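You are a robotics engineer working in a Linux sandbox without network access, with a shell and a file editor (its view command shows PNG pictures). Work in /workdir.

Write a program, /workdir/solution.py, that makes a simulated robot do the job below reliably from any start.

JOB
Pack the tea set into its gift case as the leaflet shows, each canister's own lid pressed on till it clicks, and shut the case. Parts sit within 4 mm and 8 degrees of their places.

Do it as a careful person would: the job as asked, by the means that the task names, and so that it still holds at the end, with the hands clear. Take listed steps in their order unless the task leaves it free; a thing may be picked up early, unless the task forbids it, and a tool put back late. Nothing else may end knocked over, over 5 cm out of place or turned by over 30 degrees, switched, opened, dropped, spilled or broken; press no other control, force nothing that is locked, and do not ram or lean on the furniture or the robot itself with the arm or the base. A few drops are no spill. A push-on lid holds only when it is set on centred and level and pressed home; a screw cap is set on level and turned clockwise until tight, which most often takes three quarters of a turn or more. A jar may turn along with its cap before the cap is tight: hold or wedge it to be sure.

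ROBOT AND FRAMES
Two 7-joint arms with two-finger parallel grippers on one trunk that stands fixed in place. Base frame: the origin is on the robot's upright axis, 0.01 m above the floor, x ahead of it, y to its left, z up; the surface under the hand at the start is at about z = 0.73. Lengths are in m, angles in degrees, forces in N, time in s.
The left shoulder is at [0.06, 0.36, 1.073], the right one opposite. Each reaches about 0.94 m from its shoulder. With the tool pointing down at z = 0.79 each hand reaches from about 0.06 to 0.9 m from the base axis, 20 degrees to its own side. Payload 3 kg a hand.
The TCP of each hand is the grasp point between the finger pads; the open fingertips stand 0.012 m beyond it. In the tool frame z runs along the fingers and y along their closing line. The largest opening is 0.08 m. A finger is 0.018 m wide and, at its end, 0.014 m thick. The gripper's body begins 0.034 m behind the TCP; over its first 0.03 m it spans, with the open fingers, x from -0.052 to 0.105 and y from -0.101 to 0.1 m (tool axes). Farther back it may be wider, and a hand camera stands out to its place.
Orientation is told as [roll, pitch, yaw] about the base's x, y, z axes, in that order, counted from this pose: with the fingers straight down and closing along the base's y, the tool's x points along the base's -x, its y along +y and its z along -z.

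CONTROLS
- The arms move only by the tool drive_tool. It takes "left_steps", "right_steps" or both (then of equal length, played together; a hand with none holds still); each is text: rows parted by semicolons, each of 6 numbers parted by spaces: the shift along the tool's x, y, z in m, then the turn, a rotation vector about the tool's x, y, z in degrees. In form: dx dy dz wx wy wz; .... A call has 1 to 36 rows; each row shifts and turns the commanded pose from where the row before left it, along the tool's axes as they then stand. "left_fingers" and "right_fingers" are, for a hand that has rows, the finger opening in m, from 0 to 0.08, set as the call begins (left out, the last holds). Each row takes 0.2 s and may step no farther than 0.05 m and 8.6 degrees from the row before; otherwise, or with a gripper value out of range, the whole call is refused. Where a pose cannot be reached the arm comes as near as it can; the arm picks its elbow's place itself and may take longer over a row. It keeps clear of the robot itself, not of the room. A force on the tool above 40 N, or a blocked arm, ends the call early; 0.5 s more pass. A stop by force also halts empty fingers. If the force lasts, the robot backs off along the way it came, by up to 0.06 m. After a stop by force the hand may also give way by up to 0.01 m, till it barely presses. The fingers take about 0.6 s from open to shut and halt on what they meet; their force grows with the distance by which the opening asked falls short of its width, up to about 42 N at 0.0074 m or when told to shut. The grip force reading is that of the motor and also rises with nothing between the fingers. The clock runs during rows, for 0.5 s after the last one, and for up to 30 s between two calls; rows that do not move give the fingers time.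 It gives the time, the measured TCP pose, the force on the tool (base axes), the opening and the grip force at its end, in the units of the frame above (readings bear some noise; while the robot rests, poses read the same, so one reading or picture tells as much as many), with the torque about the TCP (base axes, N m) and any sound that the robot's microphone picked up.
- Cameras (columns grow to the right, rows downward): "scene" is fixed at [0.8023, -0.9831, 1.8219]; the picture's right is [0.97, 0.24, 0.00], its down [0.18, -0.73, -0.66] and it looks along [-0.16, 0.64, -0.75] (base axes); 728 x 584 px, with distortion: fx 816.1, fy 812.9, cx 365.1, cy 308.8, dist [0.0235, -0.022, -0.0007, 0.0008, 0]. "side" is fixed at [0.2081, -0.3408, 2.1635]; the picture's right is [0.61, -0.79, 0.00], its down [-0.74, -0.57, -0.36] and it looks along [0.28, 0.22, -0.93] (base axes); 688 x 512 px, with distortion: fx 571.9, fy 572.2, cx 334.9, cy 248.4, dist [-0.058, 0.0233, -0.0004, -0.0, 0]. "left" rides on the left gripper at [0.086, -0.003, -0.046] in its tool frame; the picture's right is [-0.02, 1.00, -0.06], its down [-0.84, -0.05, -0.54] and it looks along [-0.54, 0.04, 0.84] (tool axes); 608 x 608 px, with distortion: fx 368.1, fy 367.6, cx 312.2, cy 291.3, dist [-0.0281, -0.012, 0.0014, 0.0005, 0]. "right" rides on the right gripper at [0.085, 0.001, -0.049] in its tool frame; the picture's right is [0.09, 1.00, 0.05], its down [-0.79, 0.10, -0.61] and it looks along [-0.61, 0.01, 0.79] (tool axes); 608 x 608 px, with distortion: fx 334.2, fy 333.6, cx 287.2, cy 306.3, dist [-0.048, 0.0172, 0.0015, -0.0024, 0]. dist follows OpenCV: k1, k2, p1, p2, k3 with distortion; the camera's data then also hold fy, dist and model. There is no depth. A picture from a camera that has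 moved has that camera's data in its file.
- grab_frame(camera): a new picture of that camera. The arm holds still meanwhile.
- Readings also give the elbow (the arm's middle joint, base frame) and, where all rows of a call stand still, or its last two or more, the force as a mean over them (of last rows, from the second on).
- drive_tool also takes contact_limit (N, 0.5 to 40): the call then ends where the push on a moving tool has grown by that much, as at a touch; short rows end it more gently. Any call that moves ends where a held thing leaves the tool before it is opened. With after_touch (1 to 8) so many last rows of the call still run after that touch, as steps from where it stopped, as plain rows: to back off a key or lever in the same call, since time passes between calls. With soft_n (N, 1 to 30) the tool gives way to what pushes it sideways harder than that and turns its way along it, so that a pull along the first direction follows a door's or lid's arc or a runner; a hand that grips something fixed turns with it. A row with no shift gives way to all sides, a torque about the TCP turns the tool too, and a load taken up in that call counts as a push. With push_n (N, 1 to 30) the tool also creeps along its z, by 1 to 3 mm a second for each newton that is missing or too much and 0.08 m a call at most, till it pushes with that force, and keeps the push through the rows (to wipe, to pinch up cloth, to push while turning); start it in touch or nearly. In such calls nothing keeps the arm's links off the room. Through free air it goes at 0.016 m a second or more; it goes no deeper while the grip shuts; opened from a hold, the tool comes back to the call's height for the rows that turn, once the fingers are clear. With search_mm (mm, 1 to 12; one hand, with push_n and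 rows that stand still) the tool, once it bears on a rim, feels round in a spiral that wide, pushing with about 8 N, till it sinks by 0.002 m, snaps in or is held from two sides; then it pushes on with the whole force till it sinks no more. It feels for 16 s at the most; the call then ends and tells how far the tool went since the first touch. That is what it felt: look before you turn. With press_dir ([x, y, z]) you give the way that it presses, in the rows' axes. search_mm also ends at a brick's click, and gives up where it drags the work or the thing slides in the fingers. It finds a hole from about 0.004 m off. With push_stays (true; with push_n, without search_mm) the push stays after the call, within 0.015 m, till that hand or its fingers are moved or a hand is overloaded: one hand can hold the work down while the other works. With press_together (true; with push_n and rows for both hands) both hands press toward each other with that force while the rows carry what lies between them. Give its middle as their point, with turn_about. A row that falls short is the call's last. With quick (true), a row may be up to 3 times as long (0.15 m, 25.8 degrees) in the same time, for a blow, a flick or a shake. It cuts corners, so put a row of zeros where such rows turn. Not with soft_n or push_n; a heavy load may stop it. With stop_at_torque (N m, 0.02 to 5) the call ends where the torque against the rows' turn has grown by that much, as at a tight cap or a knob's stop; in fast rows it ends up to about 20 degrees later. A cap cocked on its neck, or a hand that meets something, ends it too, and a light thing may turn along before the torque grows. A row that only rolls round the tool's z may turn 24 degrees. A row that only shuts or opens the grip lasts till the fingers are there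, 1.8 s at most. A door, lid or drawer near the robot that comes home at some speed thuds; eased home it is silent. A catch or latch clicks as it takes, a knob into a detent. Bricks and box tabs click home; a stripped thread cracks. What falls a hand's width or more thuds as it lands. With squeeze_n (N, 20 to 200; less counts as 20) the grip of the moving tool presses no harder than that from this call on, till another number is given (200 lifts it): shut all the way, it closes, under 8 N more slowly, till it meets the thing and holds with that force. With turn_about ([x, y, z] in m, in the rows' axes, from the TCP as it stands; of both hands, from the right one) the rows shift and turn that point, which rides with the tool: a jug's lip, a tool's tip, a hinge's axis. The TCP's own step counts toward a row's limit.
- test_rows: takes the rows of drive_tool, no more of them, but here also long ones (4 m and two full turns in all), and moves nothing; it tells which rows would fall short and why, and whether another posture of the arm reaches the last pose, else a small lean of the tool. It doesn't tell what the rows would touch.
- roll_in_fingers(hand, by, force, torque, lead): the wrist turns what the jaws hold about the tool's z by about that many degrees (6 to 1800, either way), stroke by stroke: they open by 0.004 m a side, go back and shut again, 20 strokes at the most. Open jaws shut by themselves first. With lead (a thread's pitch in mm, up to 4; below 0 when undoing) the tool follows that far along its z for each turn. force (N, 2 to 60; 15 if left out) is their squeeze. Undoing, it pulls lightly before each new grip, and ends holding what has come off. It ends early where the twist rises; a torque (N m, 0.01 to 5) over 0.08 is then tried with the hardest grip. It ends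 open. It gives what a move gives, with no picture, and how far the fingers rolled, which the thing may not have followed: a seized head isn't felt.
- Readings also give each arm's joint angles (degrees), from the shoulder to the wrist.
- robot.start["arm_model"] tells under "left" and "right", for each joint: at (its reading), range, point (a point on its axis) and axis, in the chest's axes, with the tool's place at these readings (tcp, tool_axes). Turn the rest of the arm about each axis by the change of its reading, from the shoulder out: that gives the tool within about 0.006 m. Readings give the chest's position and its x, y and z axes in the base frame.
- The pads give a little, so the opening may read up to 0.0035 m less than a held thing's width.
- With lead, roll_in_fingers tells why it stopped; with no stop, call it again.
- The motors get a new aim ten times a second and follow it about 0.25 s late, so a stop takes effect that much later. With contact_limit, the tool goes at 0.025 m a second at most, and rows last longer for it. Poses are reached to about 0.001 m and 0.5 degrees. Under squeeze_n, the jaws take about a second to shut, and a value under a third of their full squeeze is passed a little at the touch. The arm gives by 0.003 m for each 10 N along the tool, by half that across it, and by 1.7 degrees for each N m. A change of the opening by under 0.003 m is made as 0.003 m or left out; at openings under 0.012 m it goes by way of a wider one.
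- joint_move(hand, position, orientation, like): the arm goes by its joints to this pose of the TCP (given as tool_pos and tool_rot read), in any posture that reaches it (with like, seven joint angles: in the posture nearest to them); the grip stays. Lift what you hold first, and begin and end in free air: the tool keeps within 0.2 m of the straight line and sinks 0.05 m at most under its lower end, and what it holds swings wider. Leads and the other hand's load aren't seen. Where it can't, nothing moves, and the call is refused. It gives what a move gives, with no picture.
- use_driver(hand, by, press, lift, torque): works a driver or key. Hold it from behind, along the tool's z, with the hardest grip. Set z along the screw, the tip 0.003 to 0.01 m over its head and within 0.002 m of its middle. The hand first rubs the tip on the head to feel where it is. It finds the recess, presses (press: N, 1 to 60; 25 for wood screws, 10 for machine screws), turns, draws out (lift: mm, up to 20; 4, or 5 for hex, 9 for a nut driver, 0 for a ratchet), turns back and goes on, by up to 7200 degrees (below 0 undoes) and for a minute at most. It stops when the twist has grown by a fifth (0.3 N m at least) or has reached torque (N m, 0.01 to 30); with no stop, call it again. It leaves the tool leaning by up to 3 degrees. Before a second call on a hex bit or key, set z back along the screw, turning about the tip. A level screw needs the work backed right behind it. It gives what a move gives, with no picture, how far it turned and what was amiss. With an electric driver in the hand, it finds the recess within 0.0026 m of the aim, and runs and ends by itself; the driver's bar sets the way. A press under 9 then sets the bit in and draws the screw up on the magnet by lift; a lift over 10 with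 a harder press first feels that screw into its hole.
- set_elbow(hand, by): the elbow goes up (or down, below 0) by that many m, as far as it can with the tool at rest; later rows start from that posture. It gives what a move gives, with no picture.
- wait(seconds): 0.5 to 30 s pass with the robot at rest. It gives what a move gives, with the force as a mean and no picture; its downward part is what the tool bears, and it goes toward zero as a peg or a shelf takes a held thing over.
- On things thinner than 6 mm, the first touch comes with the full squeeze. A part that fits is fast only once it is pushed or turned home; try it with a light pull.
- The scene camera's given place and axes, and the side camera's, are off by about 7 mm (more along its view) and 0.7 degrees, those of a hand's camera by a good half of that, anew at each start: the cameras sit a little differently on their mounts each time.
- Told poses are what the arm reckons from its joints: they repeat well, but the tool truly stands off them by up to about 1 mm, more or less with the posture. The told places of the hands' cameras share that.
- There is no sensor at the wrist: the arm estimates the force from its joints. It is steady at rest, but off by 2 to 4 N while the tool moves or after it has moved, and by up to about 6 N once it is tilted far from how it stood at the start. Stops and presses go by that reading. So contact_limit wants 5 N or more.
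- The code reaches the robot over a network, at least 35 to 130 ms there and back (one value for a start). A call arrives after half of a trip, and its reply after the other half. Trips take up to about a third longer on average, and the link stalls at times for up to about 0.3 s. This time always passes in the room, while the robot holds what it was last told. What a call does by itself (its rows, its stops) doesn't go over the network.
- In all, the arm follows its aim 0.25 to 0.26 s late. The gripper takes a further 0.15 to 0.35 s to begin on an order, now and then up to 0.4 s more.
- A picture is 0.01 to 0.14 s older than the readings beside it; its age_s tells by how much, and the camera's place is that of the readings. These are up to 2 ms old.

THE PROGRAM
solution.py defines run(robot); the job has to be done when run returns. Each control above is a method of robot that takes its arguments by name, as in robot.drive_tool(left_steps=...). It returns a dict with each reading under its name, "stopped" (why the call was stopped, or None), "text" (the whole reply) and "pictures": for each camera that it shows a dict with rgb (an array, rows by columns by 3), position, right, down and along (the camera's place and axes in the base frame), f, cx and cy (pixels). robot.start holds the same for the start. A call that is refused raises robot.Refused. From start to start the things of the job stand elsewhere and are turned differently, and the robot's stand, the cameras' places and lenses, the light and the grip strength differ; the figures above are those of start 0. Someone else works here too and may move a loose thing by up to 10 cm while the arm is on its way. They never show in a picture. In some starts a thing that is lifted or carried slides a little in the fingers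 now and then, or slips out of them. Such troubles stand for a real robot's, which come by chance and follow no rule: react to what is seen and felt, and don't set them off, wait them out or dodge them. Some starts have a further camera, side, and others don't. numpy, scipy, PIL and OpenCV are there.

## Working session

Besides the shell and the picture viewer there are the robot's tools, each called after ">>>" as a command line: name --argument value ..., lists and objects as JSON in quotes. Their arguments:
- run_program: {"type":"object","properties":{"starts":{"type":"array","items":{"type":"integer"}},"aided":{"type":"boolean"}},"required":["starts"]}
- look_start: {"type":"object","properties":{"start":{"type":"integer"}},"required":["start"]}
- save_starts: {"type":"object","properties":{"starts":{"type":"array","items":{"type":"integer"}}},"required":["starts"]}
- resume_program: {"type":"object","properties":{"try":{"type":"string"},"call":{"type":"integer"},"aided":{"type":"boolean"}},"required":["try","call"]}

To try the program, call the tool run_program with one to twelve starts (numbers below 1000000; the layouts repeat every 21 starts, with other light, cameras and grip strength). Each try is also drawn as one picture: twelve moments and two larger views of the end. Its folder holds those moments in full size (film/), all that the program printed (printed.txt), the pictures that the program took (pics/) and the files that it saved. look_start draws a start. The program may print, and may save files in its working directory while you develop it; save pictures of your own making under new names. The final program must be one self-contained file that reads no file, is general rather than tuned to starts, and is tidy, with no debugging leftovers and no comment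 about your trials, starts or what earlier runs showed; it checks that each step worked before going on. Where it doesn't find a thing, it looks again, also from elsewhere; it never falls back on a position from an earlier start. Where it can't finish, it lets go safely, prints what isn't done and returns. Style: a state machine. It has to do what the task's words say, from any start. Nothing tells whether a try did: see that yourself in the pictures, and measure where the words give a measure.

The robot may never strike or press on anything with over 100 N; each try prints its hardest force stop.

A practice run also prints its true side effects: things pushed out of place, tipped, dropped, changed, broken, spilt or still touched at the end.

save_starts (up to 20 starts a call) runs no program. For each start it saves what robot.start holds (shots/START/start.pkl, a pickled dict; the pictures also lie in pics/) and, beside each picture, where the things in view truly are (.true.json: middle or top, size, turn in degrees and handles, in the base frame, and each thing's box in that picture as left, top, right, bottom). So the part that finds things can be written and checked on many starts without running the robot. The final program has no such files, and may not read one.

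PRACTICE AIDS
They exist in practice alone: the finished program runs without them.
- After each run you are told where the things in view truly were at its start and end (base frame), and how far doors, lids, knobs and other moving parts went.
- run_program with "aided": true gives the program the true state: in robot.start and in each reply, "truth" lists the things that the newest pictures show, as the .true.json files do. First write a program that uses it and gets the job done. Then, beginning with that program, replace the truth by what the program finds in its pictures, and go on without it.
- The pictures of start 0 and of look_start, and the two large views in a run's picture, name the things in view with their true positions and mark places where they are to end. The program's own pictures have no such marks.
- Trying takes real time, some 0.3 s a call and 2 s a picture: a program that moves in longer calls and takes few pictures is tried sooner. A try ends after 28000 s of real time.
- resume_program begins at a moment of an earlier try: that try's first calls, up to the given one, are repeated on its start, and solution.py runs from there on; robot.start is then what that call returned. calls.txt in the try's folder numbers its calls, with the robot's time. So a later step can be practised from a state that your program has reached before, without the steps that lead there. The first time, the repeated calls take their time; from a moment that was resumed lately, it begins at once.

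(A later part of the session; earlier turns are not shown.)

View /workdir/view/a.png

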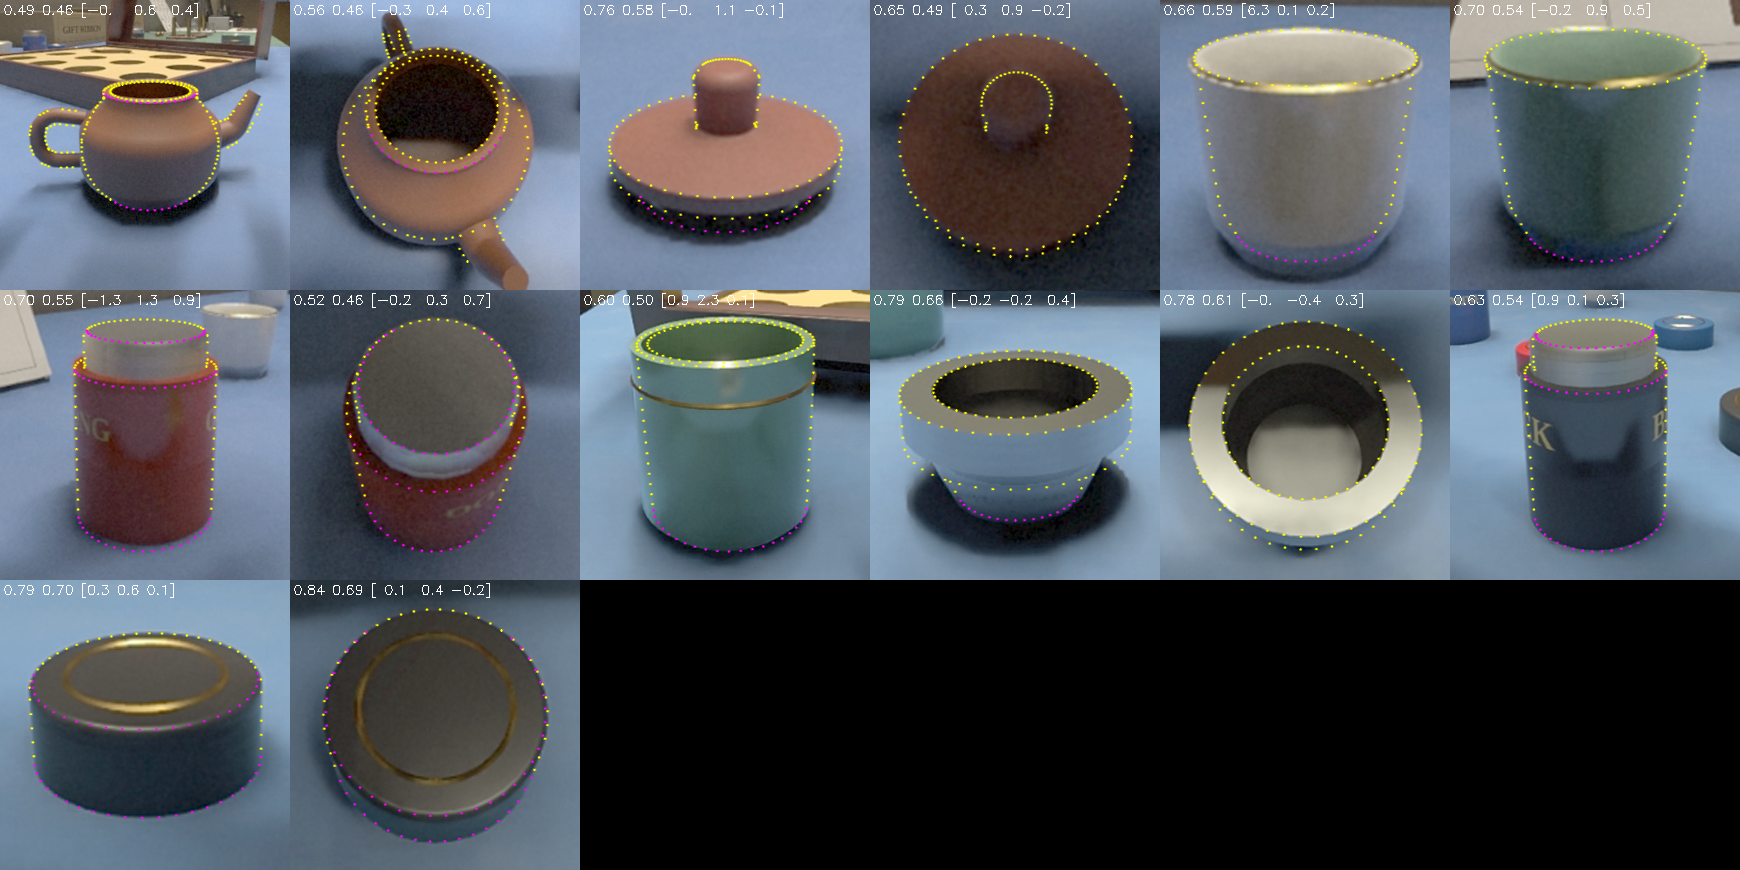

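```bash
cd /workdir && ls -la . src dev runs && cat build.py && cat src/00_head.py src/10_view.py
```

```text
.:
total 152
drwxr-xr-x  9 agent agent  4096 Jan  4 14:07 .
drwxr-xr-x 22 root  root   4096 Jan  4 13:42 ..
-rw-r--r--  1 agent agent  1463 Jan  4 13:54 ba0.pkl
-rw-r--r--  1 agent agent  2457 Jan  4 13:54 ba0.py
-rw-r--r--  1 agent agent  1593 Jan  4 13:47 base.py
-rw-r--r--  1 agent agent   342 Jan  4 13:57 build.py
-rw-r--r--  1 agent agent 38102 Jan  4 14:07 core.py
drwxr-xr-x  2 agent agent  4096 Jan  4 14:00 dev
-rw-r--r--  1 agent agent  2610 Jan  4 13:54 geo0.py
-rw-r--r--  1 agent agent  3592 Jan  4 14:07 ld.py
-rw-r--r--  1 agent agent   614 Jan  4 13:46 mont.py
drwxr-xr-x  2 agent agent  4096 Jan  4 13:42 pics
-rw-r--r--  1 agent agent   654 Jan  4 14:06 prof.py
-rw-r--r--  1 agent agent   632 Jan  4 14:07 prof2.py
drwxr-xr-x 13 agent agent  4096 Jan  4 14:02 runs
drwxr-xr-x 42 agent agent  4096 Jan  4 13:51 shots
-rw-r--r--  1 agent agent 30822 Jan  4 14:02 solution.py
drwxr-xr-x  2 agent agent  4096 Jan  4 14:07 src
drwxr-xr-x  3 agent agent  4096 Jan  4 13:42 start0
-rw-r--r--  1 agent agent   676 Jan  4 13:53 tr.py
drwxr-xr-x  2 agent agent  4096 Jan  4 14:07 view

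dev:
total 24
drwxr-xr-x 2 agent agent 4096 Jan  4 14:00 .
drwxr-xr-x 9 agent agent 4096 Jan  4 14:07 ..
-rw-r--r-- 1 agent agent 2991 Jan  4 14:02 collect.py
-rw-r--r-- 1 agent agent 1582 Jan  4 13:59 exp1.py
-rw-r--r-- 1 agent agent 2213 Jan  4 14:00 exp2.py
-rw-r--r-- 1 agent agent  930 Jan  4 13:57 rec.py

runs:
total 52
drwxr-xr-x 13 agent agent 4096 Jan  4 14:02 .
drwxr-xr-x  9 agent agent 4096 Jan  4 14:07 ..
drwxr-xr-x  4 agent agent 4096 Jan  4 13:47 002_start0
drwxr-xr-x  4 agent agent 4096 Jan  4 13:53 004_start21
drwxr-xr-x  4 agent agent 4096 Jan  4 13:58 005_start1
drwxr-xr-x  4 agent agent 4096 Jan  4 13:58 005_start12
drwxr-xr-x  4 agent agent 4096 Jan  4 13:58 005_start4
drwxr-xr-x  4 agent agent 4096 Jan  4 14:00 006_start21
drwxr-xr-x  4 agent agent 4096 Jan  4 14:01 007_start10
drwxr-xr-x  4 agent agent 4096 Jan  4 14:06 008_start11
drwxr-xr-x  4 agent agent 4096 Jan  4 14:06 008_start24
drwxr-xr-x  4 agent agent 4096 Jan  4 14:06 008_start33
drwxr-xr-x  4 agent agent 4096 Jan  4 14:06 008_start6

src:
total 56
drwxr-xr-x 2 agent agent 4096 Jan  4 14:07 .
drwxr-xr-x 9 agent agent 4096 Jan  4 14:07 ..
-rw-r--r-- 1 agent agent 3360 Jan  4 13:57 00_head.py
-rw-r--r-- 1 agent agent 7094 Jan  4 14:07 10_view.py
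-rw-r--r-- 1 agent agent 8696 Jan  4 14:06 20_case.py
-rw-r--r-- 1 agent agent 9899 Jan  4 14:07 30_parts.py
-rw-r--r-- 1 agent agent 6001 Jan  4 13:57 50_arm.py
-rw-r--r-- 1 agent agent 3042 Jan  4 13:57 60_hand.py
import sys,glob
parts=[open(f).read().strip('\n') for f in sorted(glob.glob('/workdir/src/*.py'))]
open('/workdir/core.py','w').write('\n\n\n'.join(parts)+'\n')
if sys.argv[1:]!=['core']:
    parts+=[open(f'/workdir/dev/{a}.py').read() for a in sys.argv[1:]]
    open('/workdir/solution.py','w').write('\n\n\n'.join(parts).rstrip('\n')+'\n')
"""Pack the tea set into its gift case and shut the case.

The hand cameras are calibrated on the wells of the case.  Every part is found
by fitting its outline to the pictures: on the table, in the fingers and in its
seat.  Moves are checked against a sphere model of the arm.  A state machine
(class Packer) takes the steps in the order of the leaflet.

Lengths are in metres and angles in degrees; tables of shapes are in mm at the
set's nominal size.
"""
import itertools

import cv2
import numpy as np
from scipy import ndimage
from scipy.optimize import least_squares, linear_sum_assignment
from scipy.spatial.transform import Rotation

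MM = 1e-3
UP = np.array([0.0, 0.0, 1.0])
TOOL_DOWN = np.diag([-1.0, 1.0, -1.0])
TABLE_GUESS = 0.74


# ---------------------------------------------------------------- geometry

def unit(v):
    v = np.asarray(v, float)
    return v / np.maximum(np.linalg.norm(v, axis=-1, keepdims=True), 1e-12)


def length(v):
    return np.linalg.norm(v, axis=-1)


def wrap(angle):
    return (angle + 180.0) % 360.0 - 180.0


def turn(axis, angle):
    """Rotation matrix about 'x', 'y' or 'z'."""
    return Rotation.from_euler(axis, angle, degrees=True).as_matrix()


def spin(rotvec):
    """Rotation matrix of a rotation vector in radians."""
    return Rotation.from_rotvec(rotvec).as_matrix()


def rotvec(matrix):
    return Rotation.from_matrix(matrix).as_rotvec()


def pose(position=(0, 0, 0), axes=np.eye(3)):
    frame = np.eye(4)
    frame[:3, :3], frame[:3, 3] = axes, position
    return frame


def tool_pose(position, yaw=0.0, pitch=0.0, roll=0.0):
    axes = Rotation.from_euler("xyz", [roll, pitch, yaw], degrees=True).as_matrix()
    return pose(position, axes @ TOOL_DOWN)


def shifted(frame, by):
    frame = np.array(frame)
    frame[..., :3, 3] += by
    return frame


def to_world(frame, points):
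    return np.asarray(points, float) @ frame[:3, :3].T + frame[:3, 3]


def to_local(frame, points):
    return (np.asarray(points, float) - frame[:3, 3]) @ frame[:3, :3]


def heading(direction):
    return np.degrees(np.arctan2(direction[1], direction[0]))


def gap(a, b):
    """Distance and angle between two poses."""
    return length(a[:3, 3] - b[:3, 3]), np.degrees(length(rotvec(a[:3, :3].T @ b[:3, :3])))


def between(a, b, step, angle_step):
    """Evenly spaced poses after a, up to and including b."""
    distance, angle = gap(a, b)
    count = int(max(1, np.ceil(distance / step - 1e-6), np.ceil(angle / angle_step - 1e-6)))
    swing = rotvec(a[:3, :3].T @ b[:3, :3])
    return [pose(a[:3, 3] + t * (b[:3, 3] - a[:3, 3]), a[:3, :3] @ spin(t * swing))
            for t in np.arange(1, count + 1) / count]


def circle(count):
    angle = np.arange(count) * 2 * np.pi / count
    return np.stack([np.cos(angle), np.sin(angle), np.zeros(count)], axis=1)


def corners(low, high):
    return np.array(list(itertools.product(*zip(low, high))), float)


def box_distance(points, low, high):
    """Signed distance from points to a box along the axes."""
    beyond = np.maximum(low - points, points - high)
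    return length(np.maximum(beyond, 0)) + np.minimum(beyond.max(axis=-1), 0)


def softened(residuals, scale):
    """Residuals whose squares sum to a Cauchy loss, so that outliers count little."""
    return np.sign(residuals) * scale * np.sqrt(np.log1p((residuals / scale) ** 2))
# ---------------------------------------------------------------- pictures

def camera_pose(picture):
    u, _, vt = np.linalg.svd(np.stack([picture["right"], picture["down"], picture["along"]], axis=1))
    return pose(picture["position"], u @ vt)


class Mount:
    """Where a camera sits on its hand: as told, and the correction found for that."""

    def __init__(self, picture, tool):
        self.told = np.linalg.inv(tool) @ camera_pose(picture)
        self.correction = np.zeros(6)

    def aimed(self, target, distance, yaw, pitch):
        """Tool pose that shows the target in the part of the picture free of the fingers."""
        sight = unit(self.told[:3, 2] - 0.2 * self.told[:3, 1])
        tool = tool_pose(target, yaw, pitch)
        return shifted(tool, -tool[:3, :3] @ (self.told[:3, 3] + distance * sight))


class View:
    """One picture of a hand camera with its geometry."""

    def __init__(self, picture, mount, opening):
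        self.rgb = np.asarray(picture["rgb"])[..., :3].astype(np.float32)
        self.size = np.array(self.rgb.shape[1::-1])
        self.focal = np.array([picture["f"], picture.get("fy", picture["f"])])
        self.middle = np.array([picture["cx"], picture["cy"]])
        self.lens = np.array(picture.get("dist", np.zeros(5)), float)
        self.told = camera_pose(picture)
        self.mount = mount
        self.tool = self.told @ np.linalg.inv(mount.told)
        self.adjust(mount.correction)
        self.open_area = self._outside_gripper(opening)
        self.lifted = 16 * np.sqrt(self.rgb + 12)
        self.faint = max(1.5, 2.5 * float(np.median(np.sqrt(gradient_tensor(self.lifted)[1]))))
        self._fields = {}

    def adjust(self, correction):
        self.frame = self.told @ pose(correction[:3], spin(correction[3:]))
        self.eye = self.frame[:3, 3]

    def project(self, points):
        local = to_local(self.frame, points)
        depth = np.maximum(local[..., 2], 1e-4)
        x, y = np.clip(local[..., 0] / depth, -1.5, 1.5), np.clip(local[..., 1] / depth, -1.5, 1.5)
        k1, k2, p1, p2, k3 = self.lens
        rr = np.minimum(x * x + y * y, 2.4)
        gain = 1 + rr * (k1 + rr * (k2 + rr * k3))
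        bent = np.stack([x * gain + 2 * p1 * x * y + p2 * (rr + 2 * x * x),
                         y * gain + 2 * p2 * x * y + p1 * (rr + 2 * y * y)], axis=-1)
        return bent * self.focal + self.middle

    def normals(self, points, tangents):
        """Pixels of points on a curve, and the curve's normals in the picture."""
        pixels = self.project(points)
        along = unit(self.project(points + 0.2 * MM * tangents) - pixels)
        return pixels, np.stack([-along[:, 1], along[:, 0]], axis=1)

    def _outside_gripper(self, opening):
        area = np.ones(self.rgb.shape[:2], np.uint8)
        half = opening / 2 / MM
        solids = [corners((-20, -104, -60), (21, 104, -33))]
        for side in (1, -1):
            tip = corners((-10, half - 1, -7), (10, half + 16, 13))
            root = corners((-11, half + 11, -40), (11, half + 27, -21))
            neck = np.vstack([corners((-10, half + 6, -7), (10, half + 16, -5)), root])
            solids += [tip * (1, side, 1), neck * (1, side, 1)]
        for solid in solids:
            solid = np.vstack([a + t * (b - a) for a, b in itertools.combinations(solid, 2)
                               for t in (0, 0.3, 0.5, 0.7, 1)])
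            pixels = self.project(to_world(self.tool, solid * MM))
            cv2.fillConvexPoly(area, cv2.convexHull(np.round(pixels).astype(np.int32)), 0)
        margin = 7 if self.mount.correction.any() else 25
        return cv2.erode(area, np.ones((margin, margin), np.uint8))

    def shows(self, pixels):
        """Which pixels lie in the picture and clear of the hand's own gripper."""
        inside = ((pixels > 4) & (pixels < self.size - 5)).all(axis=-1)
        at = np.clip(np.round(pixels), 0, self.size - 1).astype(int)
        return inside & (self.open_area[at[..., 1], at[..., 0]] > 0)

    def edge_field(self, blur=0):
        """Direction and clearness of the edge at each pixel, as in edge_field."""
        if blur not in self._fields:
            self._fields[blur] = (cv2.GaussianBlur(self.edge_field(), (0, 0), blur) if blur
                                  else edge_field(self.lifted, self.faint))
        return self._fields[blur]

    def yellowness(self):
        return self.rgb[..., :2].mean(axis=2) - self.rgb[..., 2]


def sample(image, pixels):
    """The image's values at a list or a grid of pixels."""
    grid = np.asarray(pixels, np.float32)
    if grid.size == 0:
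        return np.zeros(grid.shape[:-1] + image.shape[2:], np.float32)
    if grid.ndim == 2:
        return sample(image, grid[None])[0]
    return cv2.remap(image, grid, None, cv2.INTER_LINEAR, borderMode=cv2.BORDER_REPLICATE)


def gradient_tensor(image):
    """The squared colour gradient at each pixel: as a vector at twice its angle, and its size."""
    smooth = cv2.GaussianBlur(image, (0, 0), 0.7)
    across, down = (cv2.Sobel(smooth, cv2.CV_32F, dx, 1 - dx, scale=1 / 8) for dx in (1, 0))
    add = np.ones((1, 3), np.float32)
    xx, yy, xy = (cv2.transform(a * b, add) for a, b in ((across, across), (down, down), (across, down)))
    return cv2.merge([xx - yy, 2 * xy]), xx + yy


def edge_field(image, faint):
    """Edge normals at twice their angle, of length near 1 on a clear edge and near 0 beside it."""
    doubled, energy = gradient_tensor(image)
    nearby = cv2.dilate(energy, np.ones((3, 3), np.uint8))
    return doubled / (0.5 * energy + 0.5 * nearby + faint ** 2)[..., None]


PROFILE_STEP = 0.25


def slopes(image, pixels, normals, reach):
    """Offsets along the normals, and the image's slope at each of them."""
    count = int(np.ceil(reach / PROFILE_STEP))
    offsets = np.arange(-count - 6, count + 7) * PROFILE_STEP
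    line = pixels[:, None] + normals[:, None] * offsets[None, :, None]
    aside = normals[:, None, ::-1] * (1, -1)
    values = sum(sample(image, line + k * aside) for k in (-1, 0, 1)) / 3
    slope = ndimage.gaussian_filter1d(values, 0.6 / PROFILE_STEP, axis=1, order=1) / PROFILE_STEP
    return offsets[6:-6], slope[:, 6:-6]


def peaks(offsets, response):
    """Offset and height of the best peak in each row; height 0 where there is none."""
    left, mid, right = response[:, :-2], response[:, 1:-1], response[:, 2:]
    is_peak = (mid >= left) & (mid > right)
    worth = np.where(is_peak, mid, 0) * np.exp(-0.5 * (offsets[1:-1] / offsets[-1]) ** 2)
    at = np.arange(len(response)), worth.argmax(axis=1)
    bend = np.minimum(left[at] - 2 * mid[at] + right[at], -1e-9)
    fine = np.clip(0.5 * (left[at] - right[at]) / bend, -1, 1)
    return offsets[1:-1][at[1]] + PROFILE_STEP * fine, np.where(is_peak[at], mid[at], 0)


def flat_grid(low, high, step, height):
    """Points of a level plane; the first index runs along x, the second along y."""
    x, y = np.meshgrid(np.arange(low[0], high[0], step), np.arange(low[1], high[1], step), indexing="ij")
    return np.stack([x, y, np.full_like(x, height)], axis=-1)
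```

```bash
cd /workdir && cat src/20_case.py src/30_parts.py
```

```text
# ---------------------------------------------------------------- the case
# Its frame lies in the middle of the insert's top face, with y toward the hinge.

WELLS = np.array([  # x, y, radius
    (-79, 64, 35.1), (37, 66, 27.9),
    (-109, -12, 22.85), (-39, -12, 22.85), (31, -12, 22.85),
    (-109, -78, 22.8), (-39, -78, 22.8), (31, -78, 22.8),
    (109, 72, 22.65), (109, 0, 22.65), (109, -72, 22.65)])
CASE_BOX = np.array([(-150, -115, -28), (150, 115, 4)], float)
HINGE = np.array([0, 115.5, 4.5])
# Boxes of the lid, from the hinge, as they lie when it is shut.
LID_BOX = np.array([(-150, -230, 0), (150, 0, 53)], float)
LID_TAB = np.array([(-27, -249, 16), (27, -230, 26)], float)
LID_BOARDS = np.array([[(-150, -230, 47), (150, 0, 53)],
                       [(-150, -230, 0), (150, -224, 53)], [(-150, -6, 0), (150, 0, 53)],
                       [(-150, -230, 0), (-144, 0, 53)], [(144, -230, 0), (150, 0, 53)], LID_TAB], float)
WORK_AREA = np.array([(0.15, -0.72), (1.12, 0.68)])


class Case:
    def __init__(self, position, yaw, scale=1.0):
        self.state = np.array([*position, np.radians(yaw), scale], float)
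        self.lid_angle = None

    @property
    def frame(self):
        return pose(self.state[:3], spin(UP * self.state[3]))

    @property
    def yaw(self):
        return np.degrees(self.state[3])

    @property
    def mm(self):
        """A nominal millimetre of this set, in metres."""
        return self.state[4] * MM

    @property
    def table(self):
        return self.state[2] + CASE_BOX[0, 2] * self.mm

    def at(self, points):
        return to_world(self.frame, np.asarray(points, float) * self.mm)

    def lid_frame(self, angle=None):
        return self.frame @ pose(HINGE * self.mm, turn("x", -(self.lid_angle if angle is None else angle)))

    def base_distance(self, points):
        return box_distance(to_local(self.frame, points), *CASE_BOX * self.mm)

    def lid_distance(self, points, angle=None, boards=LID_BOARDS):
        local = to_local(self.lid_frame(angle), points)
        return np.min([box_distance(local, *board * self.mm) for board in boards], axis=0)

    def _behind(self, frame, box, eye, points):
        start = to_local(frame, eye)
        run = to_local(frame, points) - start
        run = np.where(np.abs(run) < 1e-9, 1e-9, run)
        a, b = (box[0] * self.mm - start) / run, (box[1] * self.mm - start) / run
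        enter, leave = np.minimum(a, b).max(axis=-1), np.maximum(a, b).min(axis=-1)
        return (enter < leave) & (enter < 1) & (leave > 0)

    def behind_lid(self, eye, points):
        if self.lid_angle is None:
            return np.zeros(points.shape[:-1], bool)
        return self._behind(self.lid_frame(), LID_BOX + [[-2], [2]], eye, points)

    def hides(self, eye, points):
        base = CASE_BOX - [(0, 0, 0), (0, 0, 3)]
        return self.behind_lid(eye, points) | self._behind(self.frame, base, eye, points)

    def well_rims(self):
        """Points on the upper edges of the wells, and the directions along them."""
        ring = circle(36)
        local = np.pad(WELLS[:, None, :2], ((0, 0), (0, 0), (0, 1))) + ring * WELLS[:, 2, None, None]
        along = np.tile(np.cross(UP, ring), (len(WELLS), 1)) @ self.frame[:3, :3].T
        return self.at(local.reshape(-1, 3)), along

    def match_wells(self, view, reach, hidden=None):
        """The well edges that a view shows: which rim points, at which pixels, with which normals."""
        points, along = self.well_rims()
        pixels, normals = view.normals(points, along)
        expected = view.shows(pixels) & ~self.behind_lid(view.eye, points)
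        if hidden is not None:
            expected &= ~hidden(view.eye, points)
        offset, strength = peaks(*slopes(view.yellowness(), pixels, normals, reach))
        found = expected & (strength > 3)
        return found, (pixels + normals * offset[:, None])[found], normals[found], int(expected.sum())


def insert_pattern(yaw, scale, step):
    """What the insert looks like from above: +1 on the foam, -1 in the wells and around it."""
    reach = 0.225
    local = flat_grid((-reach, -reach), (reach + step / 2,) * 2, step, 0.0) @ turn("z", yaw) / (scale * MM)
    outside = np.maximum(np.abs(local[..., 0]) - 145, np.abs(local[..., 1]) - 110)
    in_well = (length(local[..., None, :2] - WELLS[:, :2]) < WELLS[:, 2]).any(axis=-1)
    foam, border = (outside < 0) & ~in_well, (outside >= 0) & (outside < 15)
    return (foam / foam.sum() - 0.7 * in_well / in_well.sum() - 0.3 * border / border.sum()).astype(np.float32)


def find_case(views, height, scales=(0.96, 1.02, 1.08)):
    """The rough place of the case, from the pattern of its yellow insert; None if it isn't seen."""
    step = 0.005
    grid = flat_grid(WORK_AREA[0] - 0.1, WORK_AREA[1] + 0.1, step, height)
    total, count = np.zeros(grid.shape[:2], np.float32), np.zeros(grid.shape[:2], np.float32)
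    for view in views:
        pixels = view.project(grid)
        red, green, blue = np.moveaxis(sample(view.rgb, pixels), -1, 0)
        yellow = np.clip((np.minimum(red, green) - blue) / (green + 25) * 5 - 0.7, 0, 1) * (red > 0.9 * green)
        weight = view.shows(pixels) / length(grid - view.eye) ** 4
        total += yellow * weight
        count += weight
    picture = total / np.maximum(count, 1e-6)
    best, found = 0.15, None
    for yaw, scale in itertools.product(range(-180, 180, 3), scales):
        pattern = insert_pattern(yaw, scale, step)
        _, score, _, (col, row) = cv2.minMaxLoc(cv2.matchTemplate(picture, pattern, cv2.TM_CCORR))
        if score > best:
            best, found = score, Case(grid[row + len(pattern) // 2, col + len(pattern) // 2], yaw, scale)
    return found


def calibrate(case, views):
    """Fit the case and the camera mounts to the views; returns the share of well edges that agree."""
    mounts = list(dict.fromkeys(view.mount for view in views))
    first = 6 + 6 * len(mounts)
    spread = np.concatenate([[0.05, 0.05, 0.02, 1.0, 0.1, 1.0],
                             np.tile([0.003] * 3 + [0.006] * 3, len(mounts)),
                             np.tile([0.0004] * 3 + [0.0008] * 3, len(views))])
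    centre = np.zeros(len(spread))
    centre[:5] = case.state
    x = np.zeros(len(spread))
    x[6:first] = np.concatenate([mount.correction for mount in mounts]) / spread[6:first]

    def apply(x):
        values = centre + x * spread
        case.state = values[:5]
        for mount, correction in zip(mounts, values[6:first].reshape(-1, 6)):
            mount.correction = correction
        for view, wobble in zip(views, values[first:].reshape(-1, 6)):
            view.adjust(view.mount.correction + wobble)
        return values[5]

    def misses(x, matches):
        edge_bias = apply(x)
        points = case.well_rims()[0]
        return np.concatenate([((view.project(points[found]) - pixels) * normals).sum(axis=1) + edge_bias
                               for view, (found, pixels, normals, _) in zip(views, matches)])

    for reach in (12, 8, 4, 2, 2):
        apply(x)
        matches = [case.match_wells(view, reach) for view in views]
        x = least_squares(lambda x: np.concatenate([softened(misses(x, matches), 0.15 * reach) / 0.7, x]),
                          x, method="lm", max_nfev=8 * len(x)).x
    agreeing = (np.abs(misses(x, matches)) < 0.7).sum()
    return agreeing / max(1, sum(match[3] for match in matches))


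def measure_lid(case, views, angles):
    """The angle at which the lid's edges match the views best, and the share of them that is seen."""
    ends = corners(*LID_BOX)
    lines = [(a, b) for a, b in itertools.combinations(ends, 2) if (a != b).sum() == 1 and min(a[1], b[1]) < 0]
    local = np.vstack([np.linspace(a, b, int(length(b - a) / 8))[1:-1] for a, b in lines])
    along = np.vstack([np.tile(unit(b - a), (int(length(b - a) / 8) - 2, 1)) for a, b in lines])
    scores = []
    for angle in angles:
        frame = case.lid_frame(angle)
        points = to_world(frame, local * case.mm)
        total, count = 0.0, 30
        for view in views:
            eye = to_local(frame, view.eye) / case.mm
            facing = (((local == LID_BOX[0]) & (eye < LID_BOX[0])) | ((local == LID_BOX[1]) & (eye > LID_BOX[1])))
            pixels, normals = view.normals(points, along @ frame[:3, :3].T)
            seen = view.shows(pixels) & facing.any(axis=1)
            if seen.any():
                slope = length(slopes(view.rgb, pixels[seen], normals[seen], 1.0)[1]).mean(axis=1)
                total += (slope / (slope + 6)).sum()
                count += seen.sum()
        scores.append(total / count)
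    return float(angles[int(np.argmax(scores))]), max(scores)
# ---------------------------------------------------------------- the parts
# A part's frame lies in the middle of its foot, with z up and the teapot's spout along x.

class Shape:
    """A turned body.

    profile: rows of radius, height and how clearly an edge shows there, from the foot up.
    tubes: bent rods on the body, as rows of x, z and radius.
    top: the height and radii of the circles by which it is looked for.
    """

    def __init__(self, profile, top, tubes=()):
        self.profile = np.array(profile, float)
        self.top = top
        self.radius, self.height = self.profile[:, :2].max(axis=0)
        self.side = self.profile[:self.profile[:, 1].argmax() + 1]
        rods = [np.linspace(a, b, 5)[1:4] for tube in tubes for a, b in zip(tube, tube[1:])]
        self.rods = np.insert(np.reshape(rods, (-1, 3)), 1, 0, axis=1)
        self.rod_ways = unit(np.repeat(self.rods[2::3, :3] - self.rods[::3, :3], 3, axis=0))

    def radius_at(self, height):
        return np.interp(height, self.side[:, 1], self.side[:, 0], left=-1, right=-1)

    def blocks(self, eye, points, margin):
        """Whether the body, grown by the margin, stands between the eye and each point."""
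        rays = unit(eye - points)
        nearest = ((UP * self.height / 2 - points) * rays).sum(axis=1)
        span = np.hypot(self.radius, self.height / 2)
        steps = np.maximum(nearest[:, None] + np.linspace(-span, span, 28), 1.5)
        way = points[:, None] + rays[:, None] * steps[..., None]
        level = np.clip(way[..., 2], 0, self.height)
        inside = (length(way[..., :2]) < self.radius_at(level) + margin) & (
            np.abs(way[..., 2] - self.height / 2) < self.height / 2 + margin)
        return inside.any(axis=1)

    def outline(self, eye):
        """The edges that show from the eye: points, directions and weights."""
        radius, height, crease = self.profile.T
        ring = circle(48)
        rise, spread = np.diff(height), np.diff(radius)
        offset = spread * (eye[2] - height[:-1]) + rise * radius[:-1]
        facing = rise[:, None] * (ring @ eye) > offset[:, None]
        points, ways, weights = [], [], []
        for k in range(1, len(radius) - 1):
            limb = facing[k - 1] != facing[k]
            weight = np.maximum(limb * (1.0 if height[k] > 4 else 0.3), crease[k] * (facing[k - 1] & facing[k]))
            points.append(ring * radius[k] + UP * height[k])
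            ways.append(np.cross(UP, ring))
            weights.append(weight)
        for k in np.flatnonzero((np.abs(offset) < rise * length(eye[:2])) & (rise > 1.5)):
            count = int(np.ceil(np.hypot(rise[k], spread[k]) * length(unit(eye)[:2]) / 3))
            t = (np.arange(count)[:, None] + 0.5) / count
            for side in (1, -1):
                angle = np.arctan2(eye[1], eye[0]) + side * np.arccos(offset[k] / (rise[k] * length(eye[:2])))
                out = np.array([np.cos(angle), np.sin(angle), 0])
                run = out * spread[k] + UP * rise[k]
                points.append(out * radius[k] + UP * height[k] + t * run)
                ways.append(np.tile(unit(run), (count, 1)))
                weights.append(np.ones(count))
        for side in (1, -1):
            centres = self.rods[:, :3]
            points.append(centres + side * self.rods[:, 3:] * unit(np.cross(self.rod_ways, eye - centres)))
            ways.append(self.rod_ways)
            weights.append(0.7 * (length(np.cross(self.rod_ways, unit(eye - centres))) > 0.5))
        points, ways, weights = np.vstack(points), np.vstack(ways), np.concatenate(weights)
        keep = weights > 0
        keep[keep] = ~self.blocks(eye, points[keep], -0.4)
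        return points[keep], ways[keep], weights[keep]


SHAPES = {
    "teapot": Shape([(0, 0, 0), (24, 0, 0), (28.5, 5, 0), (31.5, 11, 0), (33, 18, 0), (32.7, 25, 0), (30, 32, 0),
                     (26.5, 38, 0), (22, 43.5, 0), (22, 47, 0.6), (19, 47, 1), (0, 47, 0)], (47, (19, 22)),
                    tubes=[[(-33, 33.5, 3.5), (-45, 35.5, 3.5), (-52, 32, 3.5), (-54, 24, 3.5), (-52, 16, 3.5),
                            (-46, 13, 3.5), (-35, 13, 3.5)], [(34, 22, 7), (43, 26, 6), (48, 34, 5.2), (53, 43, 4)]]),
    "clay lid": Shape([(0, 0, 0), (17.5, 0, 0), (17.5, 6, 0), (23, 6, 0), (23, 10, 1), (6, 12, 0), (6.5, 22.5, 0),
                       (5, 24.6, 0), (0, 24.6, 0)], (10, (23,))),
    "beaker": Shape([(0, 0, 0), (25, 0, 0), (26.3, 43, 0), (26.3, 54, 1), (23.2, 54, 1), (0, 54, 0)], (54, (23.2, 26.3))),
    "strainer": Shape([(0, 0, 0), (16, 0, 0), (21.5, 15, 0), (28, 15, 0), (28, 27, 1), (20, 27, 1), (0, 27, 0)],
                      (27, (20, 28))),
    "cup": Shape([(0, 0, 0), (16, 0, 0), (19.5, 7, 0), (23.3, 38, 0), (23.9, 40, 1), (0, 40, 0)], (40, (23.7,))),
    "canister": Shape([(0, 0, 0), (21, 0, 0), (21, 47, 0.4), (18.2, 47, 0), (18.2, 56.5, 0), (17.2, 58, 0.5),
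                       (0, 58, 0)], (57.5, (17.8,))),
    "lid": Shape([(0, 0, 0), (21.8, 0, 0), (21.8, 14.5, 0), (21.2, 15.7, 0.6), (0, 16, 0)], (15.5, (21.5,))),
}


class Part:
    def __init__(self, kind, frame, mm):
        self.kind, self.shape, self.frame, self.mm = kind, SHAPES[kind], frame, mm
        self.colour = None
        self.packed = False

    def __str__(self):
        return f"{self.colour} {self.kind}" if self.colour else self.kind

    @property
    def foot(self):
        return self.frame[:3, 3]

    @property
    def tilt(self):
        return np.degrees(np.arccos(np.clip(self.frame[2, 2], -1, 1)))

    def at(self, points):
        return to_world(self.frame, np.asarray(points, float) * self.mm)

    def local(self, points):
        return to_local(self.frame, points) / self.mm

    def moved(self, frame):
        other = Part(self.kind, frame, self.mm)
        other.colour = self.colour
        return other

    def hides(self, eye, points):
        eye, points = self.local(eye), self.local(points)
        rays = unit(eye - points)
        near = length(np.cross(UP * self.shape.height / 2 - points, rays)) < 65
        hidden = np.zeros(len(points), bool)
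        if near.any():
            hidden[near] = self.shape.blocks(eye, points[near], 1.0)
            to_rods = self.shape.rods[:, :3] - points[near, None]
            hidden[near] |= ((length(np.cross(to_rods, rays[near, None])) < self.shape.rods[:, 3] + 2)
                             & ((to_rods * rays[near, None]).sum(axis=2) > 0)).any(axis=1)
        return hidden

    def edges(self, view, hidden):
        """The part's outline as far as the view shows it, and the share of the whole that this is."""
        points, ways, weights = self.shape.outline(self.local(view.eye))
        points, ways = self.at(points), ways @ self.frame[:3, :3].T
        seen = view.shows(view.project(points))
        if seen.any():
            seen[seen] = ~hidden(view.eye, points[seen])
        return points[seen], ways[seen], weights[seen], weights[seen].sum() / weights.sum()


def outline_scores(part, views, hidden, shifts=np.zeros((1, 3)), blur=0.0):
    """How well the part's outline, moved by each shift, lies on edges of the views (at most 1)."""
    total, count = np.zeros(len(shifts)), 8.0
    for view in views:
        points, ways, weights, share = part.edges(view, hidden)
        if share > 0.15:
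            nx, ny = view.normals(points, ways)[1].T
            field = sample(view.edge_field(blur), view.project(points + shifts[:, None]))
            total += (field[..., 0] * (nx * nx - ny * ny) + field[..., 1] * 2 * nx * ny) @ weights
            count += weights.sum()
    return total / count


def slide_to_outline(part, views, hidden, axes, reach, step):
    """Move the part along two axes to where its outline matches best."""
    steps = np.arange(-reach, reach + step / 2, step)
    shifts = np.array([a * axes[0] + b * axes[1] for a in steps for b in steps])
    pixels = max(step * view.focal[0] / length(view.eye - part.foot) for view in views)
    part.frame = shifted(part.frame, shifts[outline_scores(part, views, hidden, shifts, round(pixels / 2)).argmax()])


def fit_outline(part, views, hidden, freedom, axes=np.eye(3), reaches=(4, 2.5, 1.5)):
    """Fit the part's pose to the edges of the views; returns the share of its outline that agrees.

    freedom: the expected errors along (m) and about (degrees) the axes; 0 holds one fixed.
    """
    start, middle = part.frame, part.at(UP * part.shape.height * 0.7)
    spread = np.concatenate([freedom[:3], np.radians(freedom[3:])])

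    def frame_of(x):
        motion = pose(middle + axes @ (x * spread)[:3], spin(axes @ (x * spread)[3:]))
        return motion @ shifted(start, -middle)

    def misses(x):
        frame = frame_of(x)
        return np.concatenate([((view.project(to_world(frame, local)) - pixels) * normals).sum(axis=1)
                               for view, local, pixels, normals in matches])

    x = np.zeros(6)
    for reach in reaches:
        matches, trust, expected = [], [], 8.0
        for view in views:
            points, ways, weights, share = part.edges(view, hidden)
            if share > 0.15:
                pixels, normals = view.normals(points, ways)
                offsets, slope = slopes(view.lifted, pixels, normals, reach)
                offset, strength = peaks(offsets, length(slope))
                matches.append((view, to_local(part.frame, points), pixels + normals * offset[:, None], normals))
                trust.append(weights * strength ** 2 / (strength ** 2 + view.faint ** 2))
                expected += weights.sum()
        if not matches:
            return 0.0
        trust = np.concatenate(trust)
        x = least_squares(lambda x: np.concatenate([np.sqrt(trust) * softened(misses(x), 0.4 * reach) / 1.5, x]),
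                          x, method="lm", max_nfev=60).x
        part.frame = frame_of(x)
    return trust @ (np.abs(misses(x)) < 1.2) / expected
```

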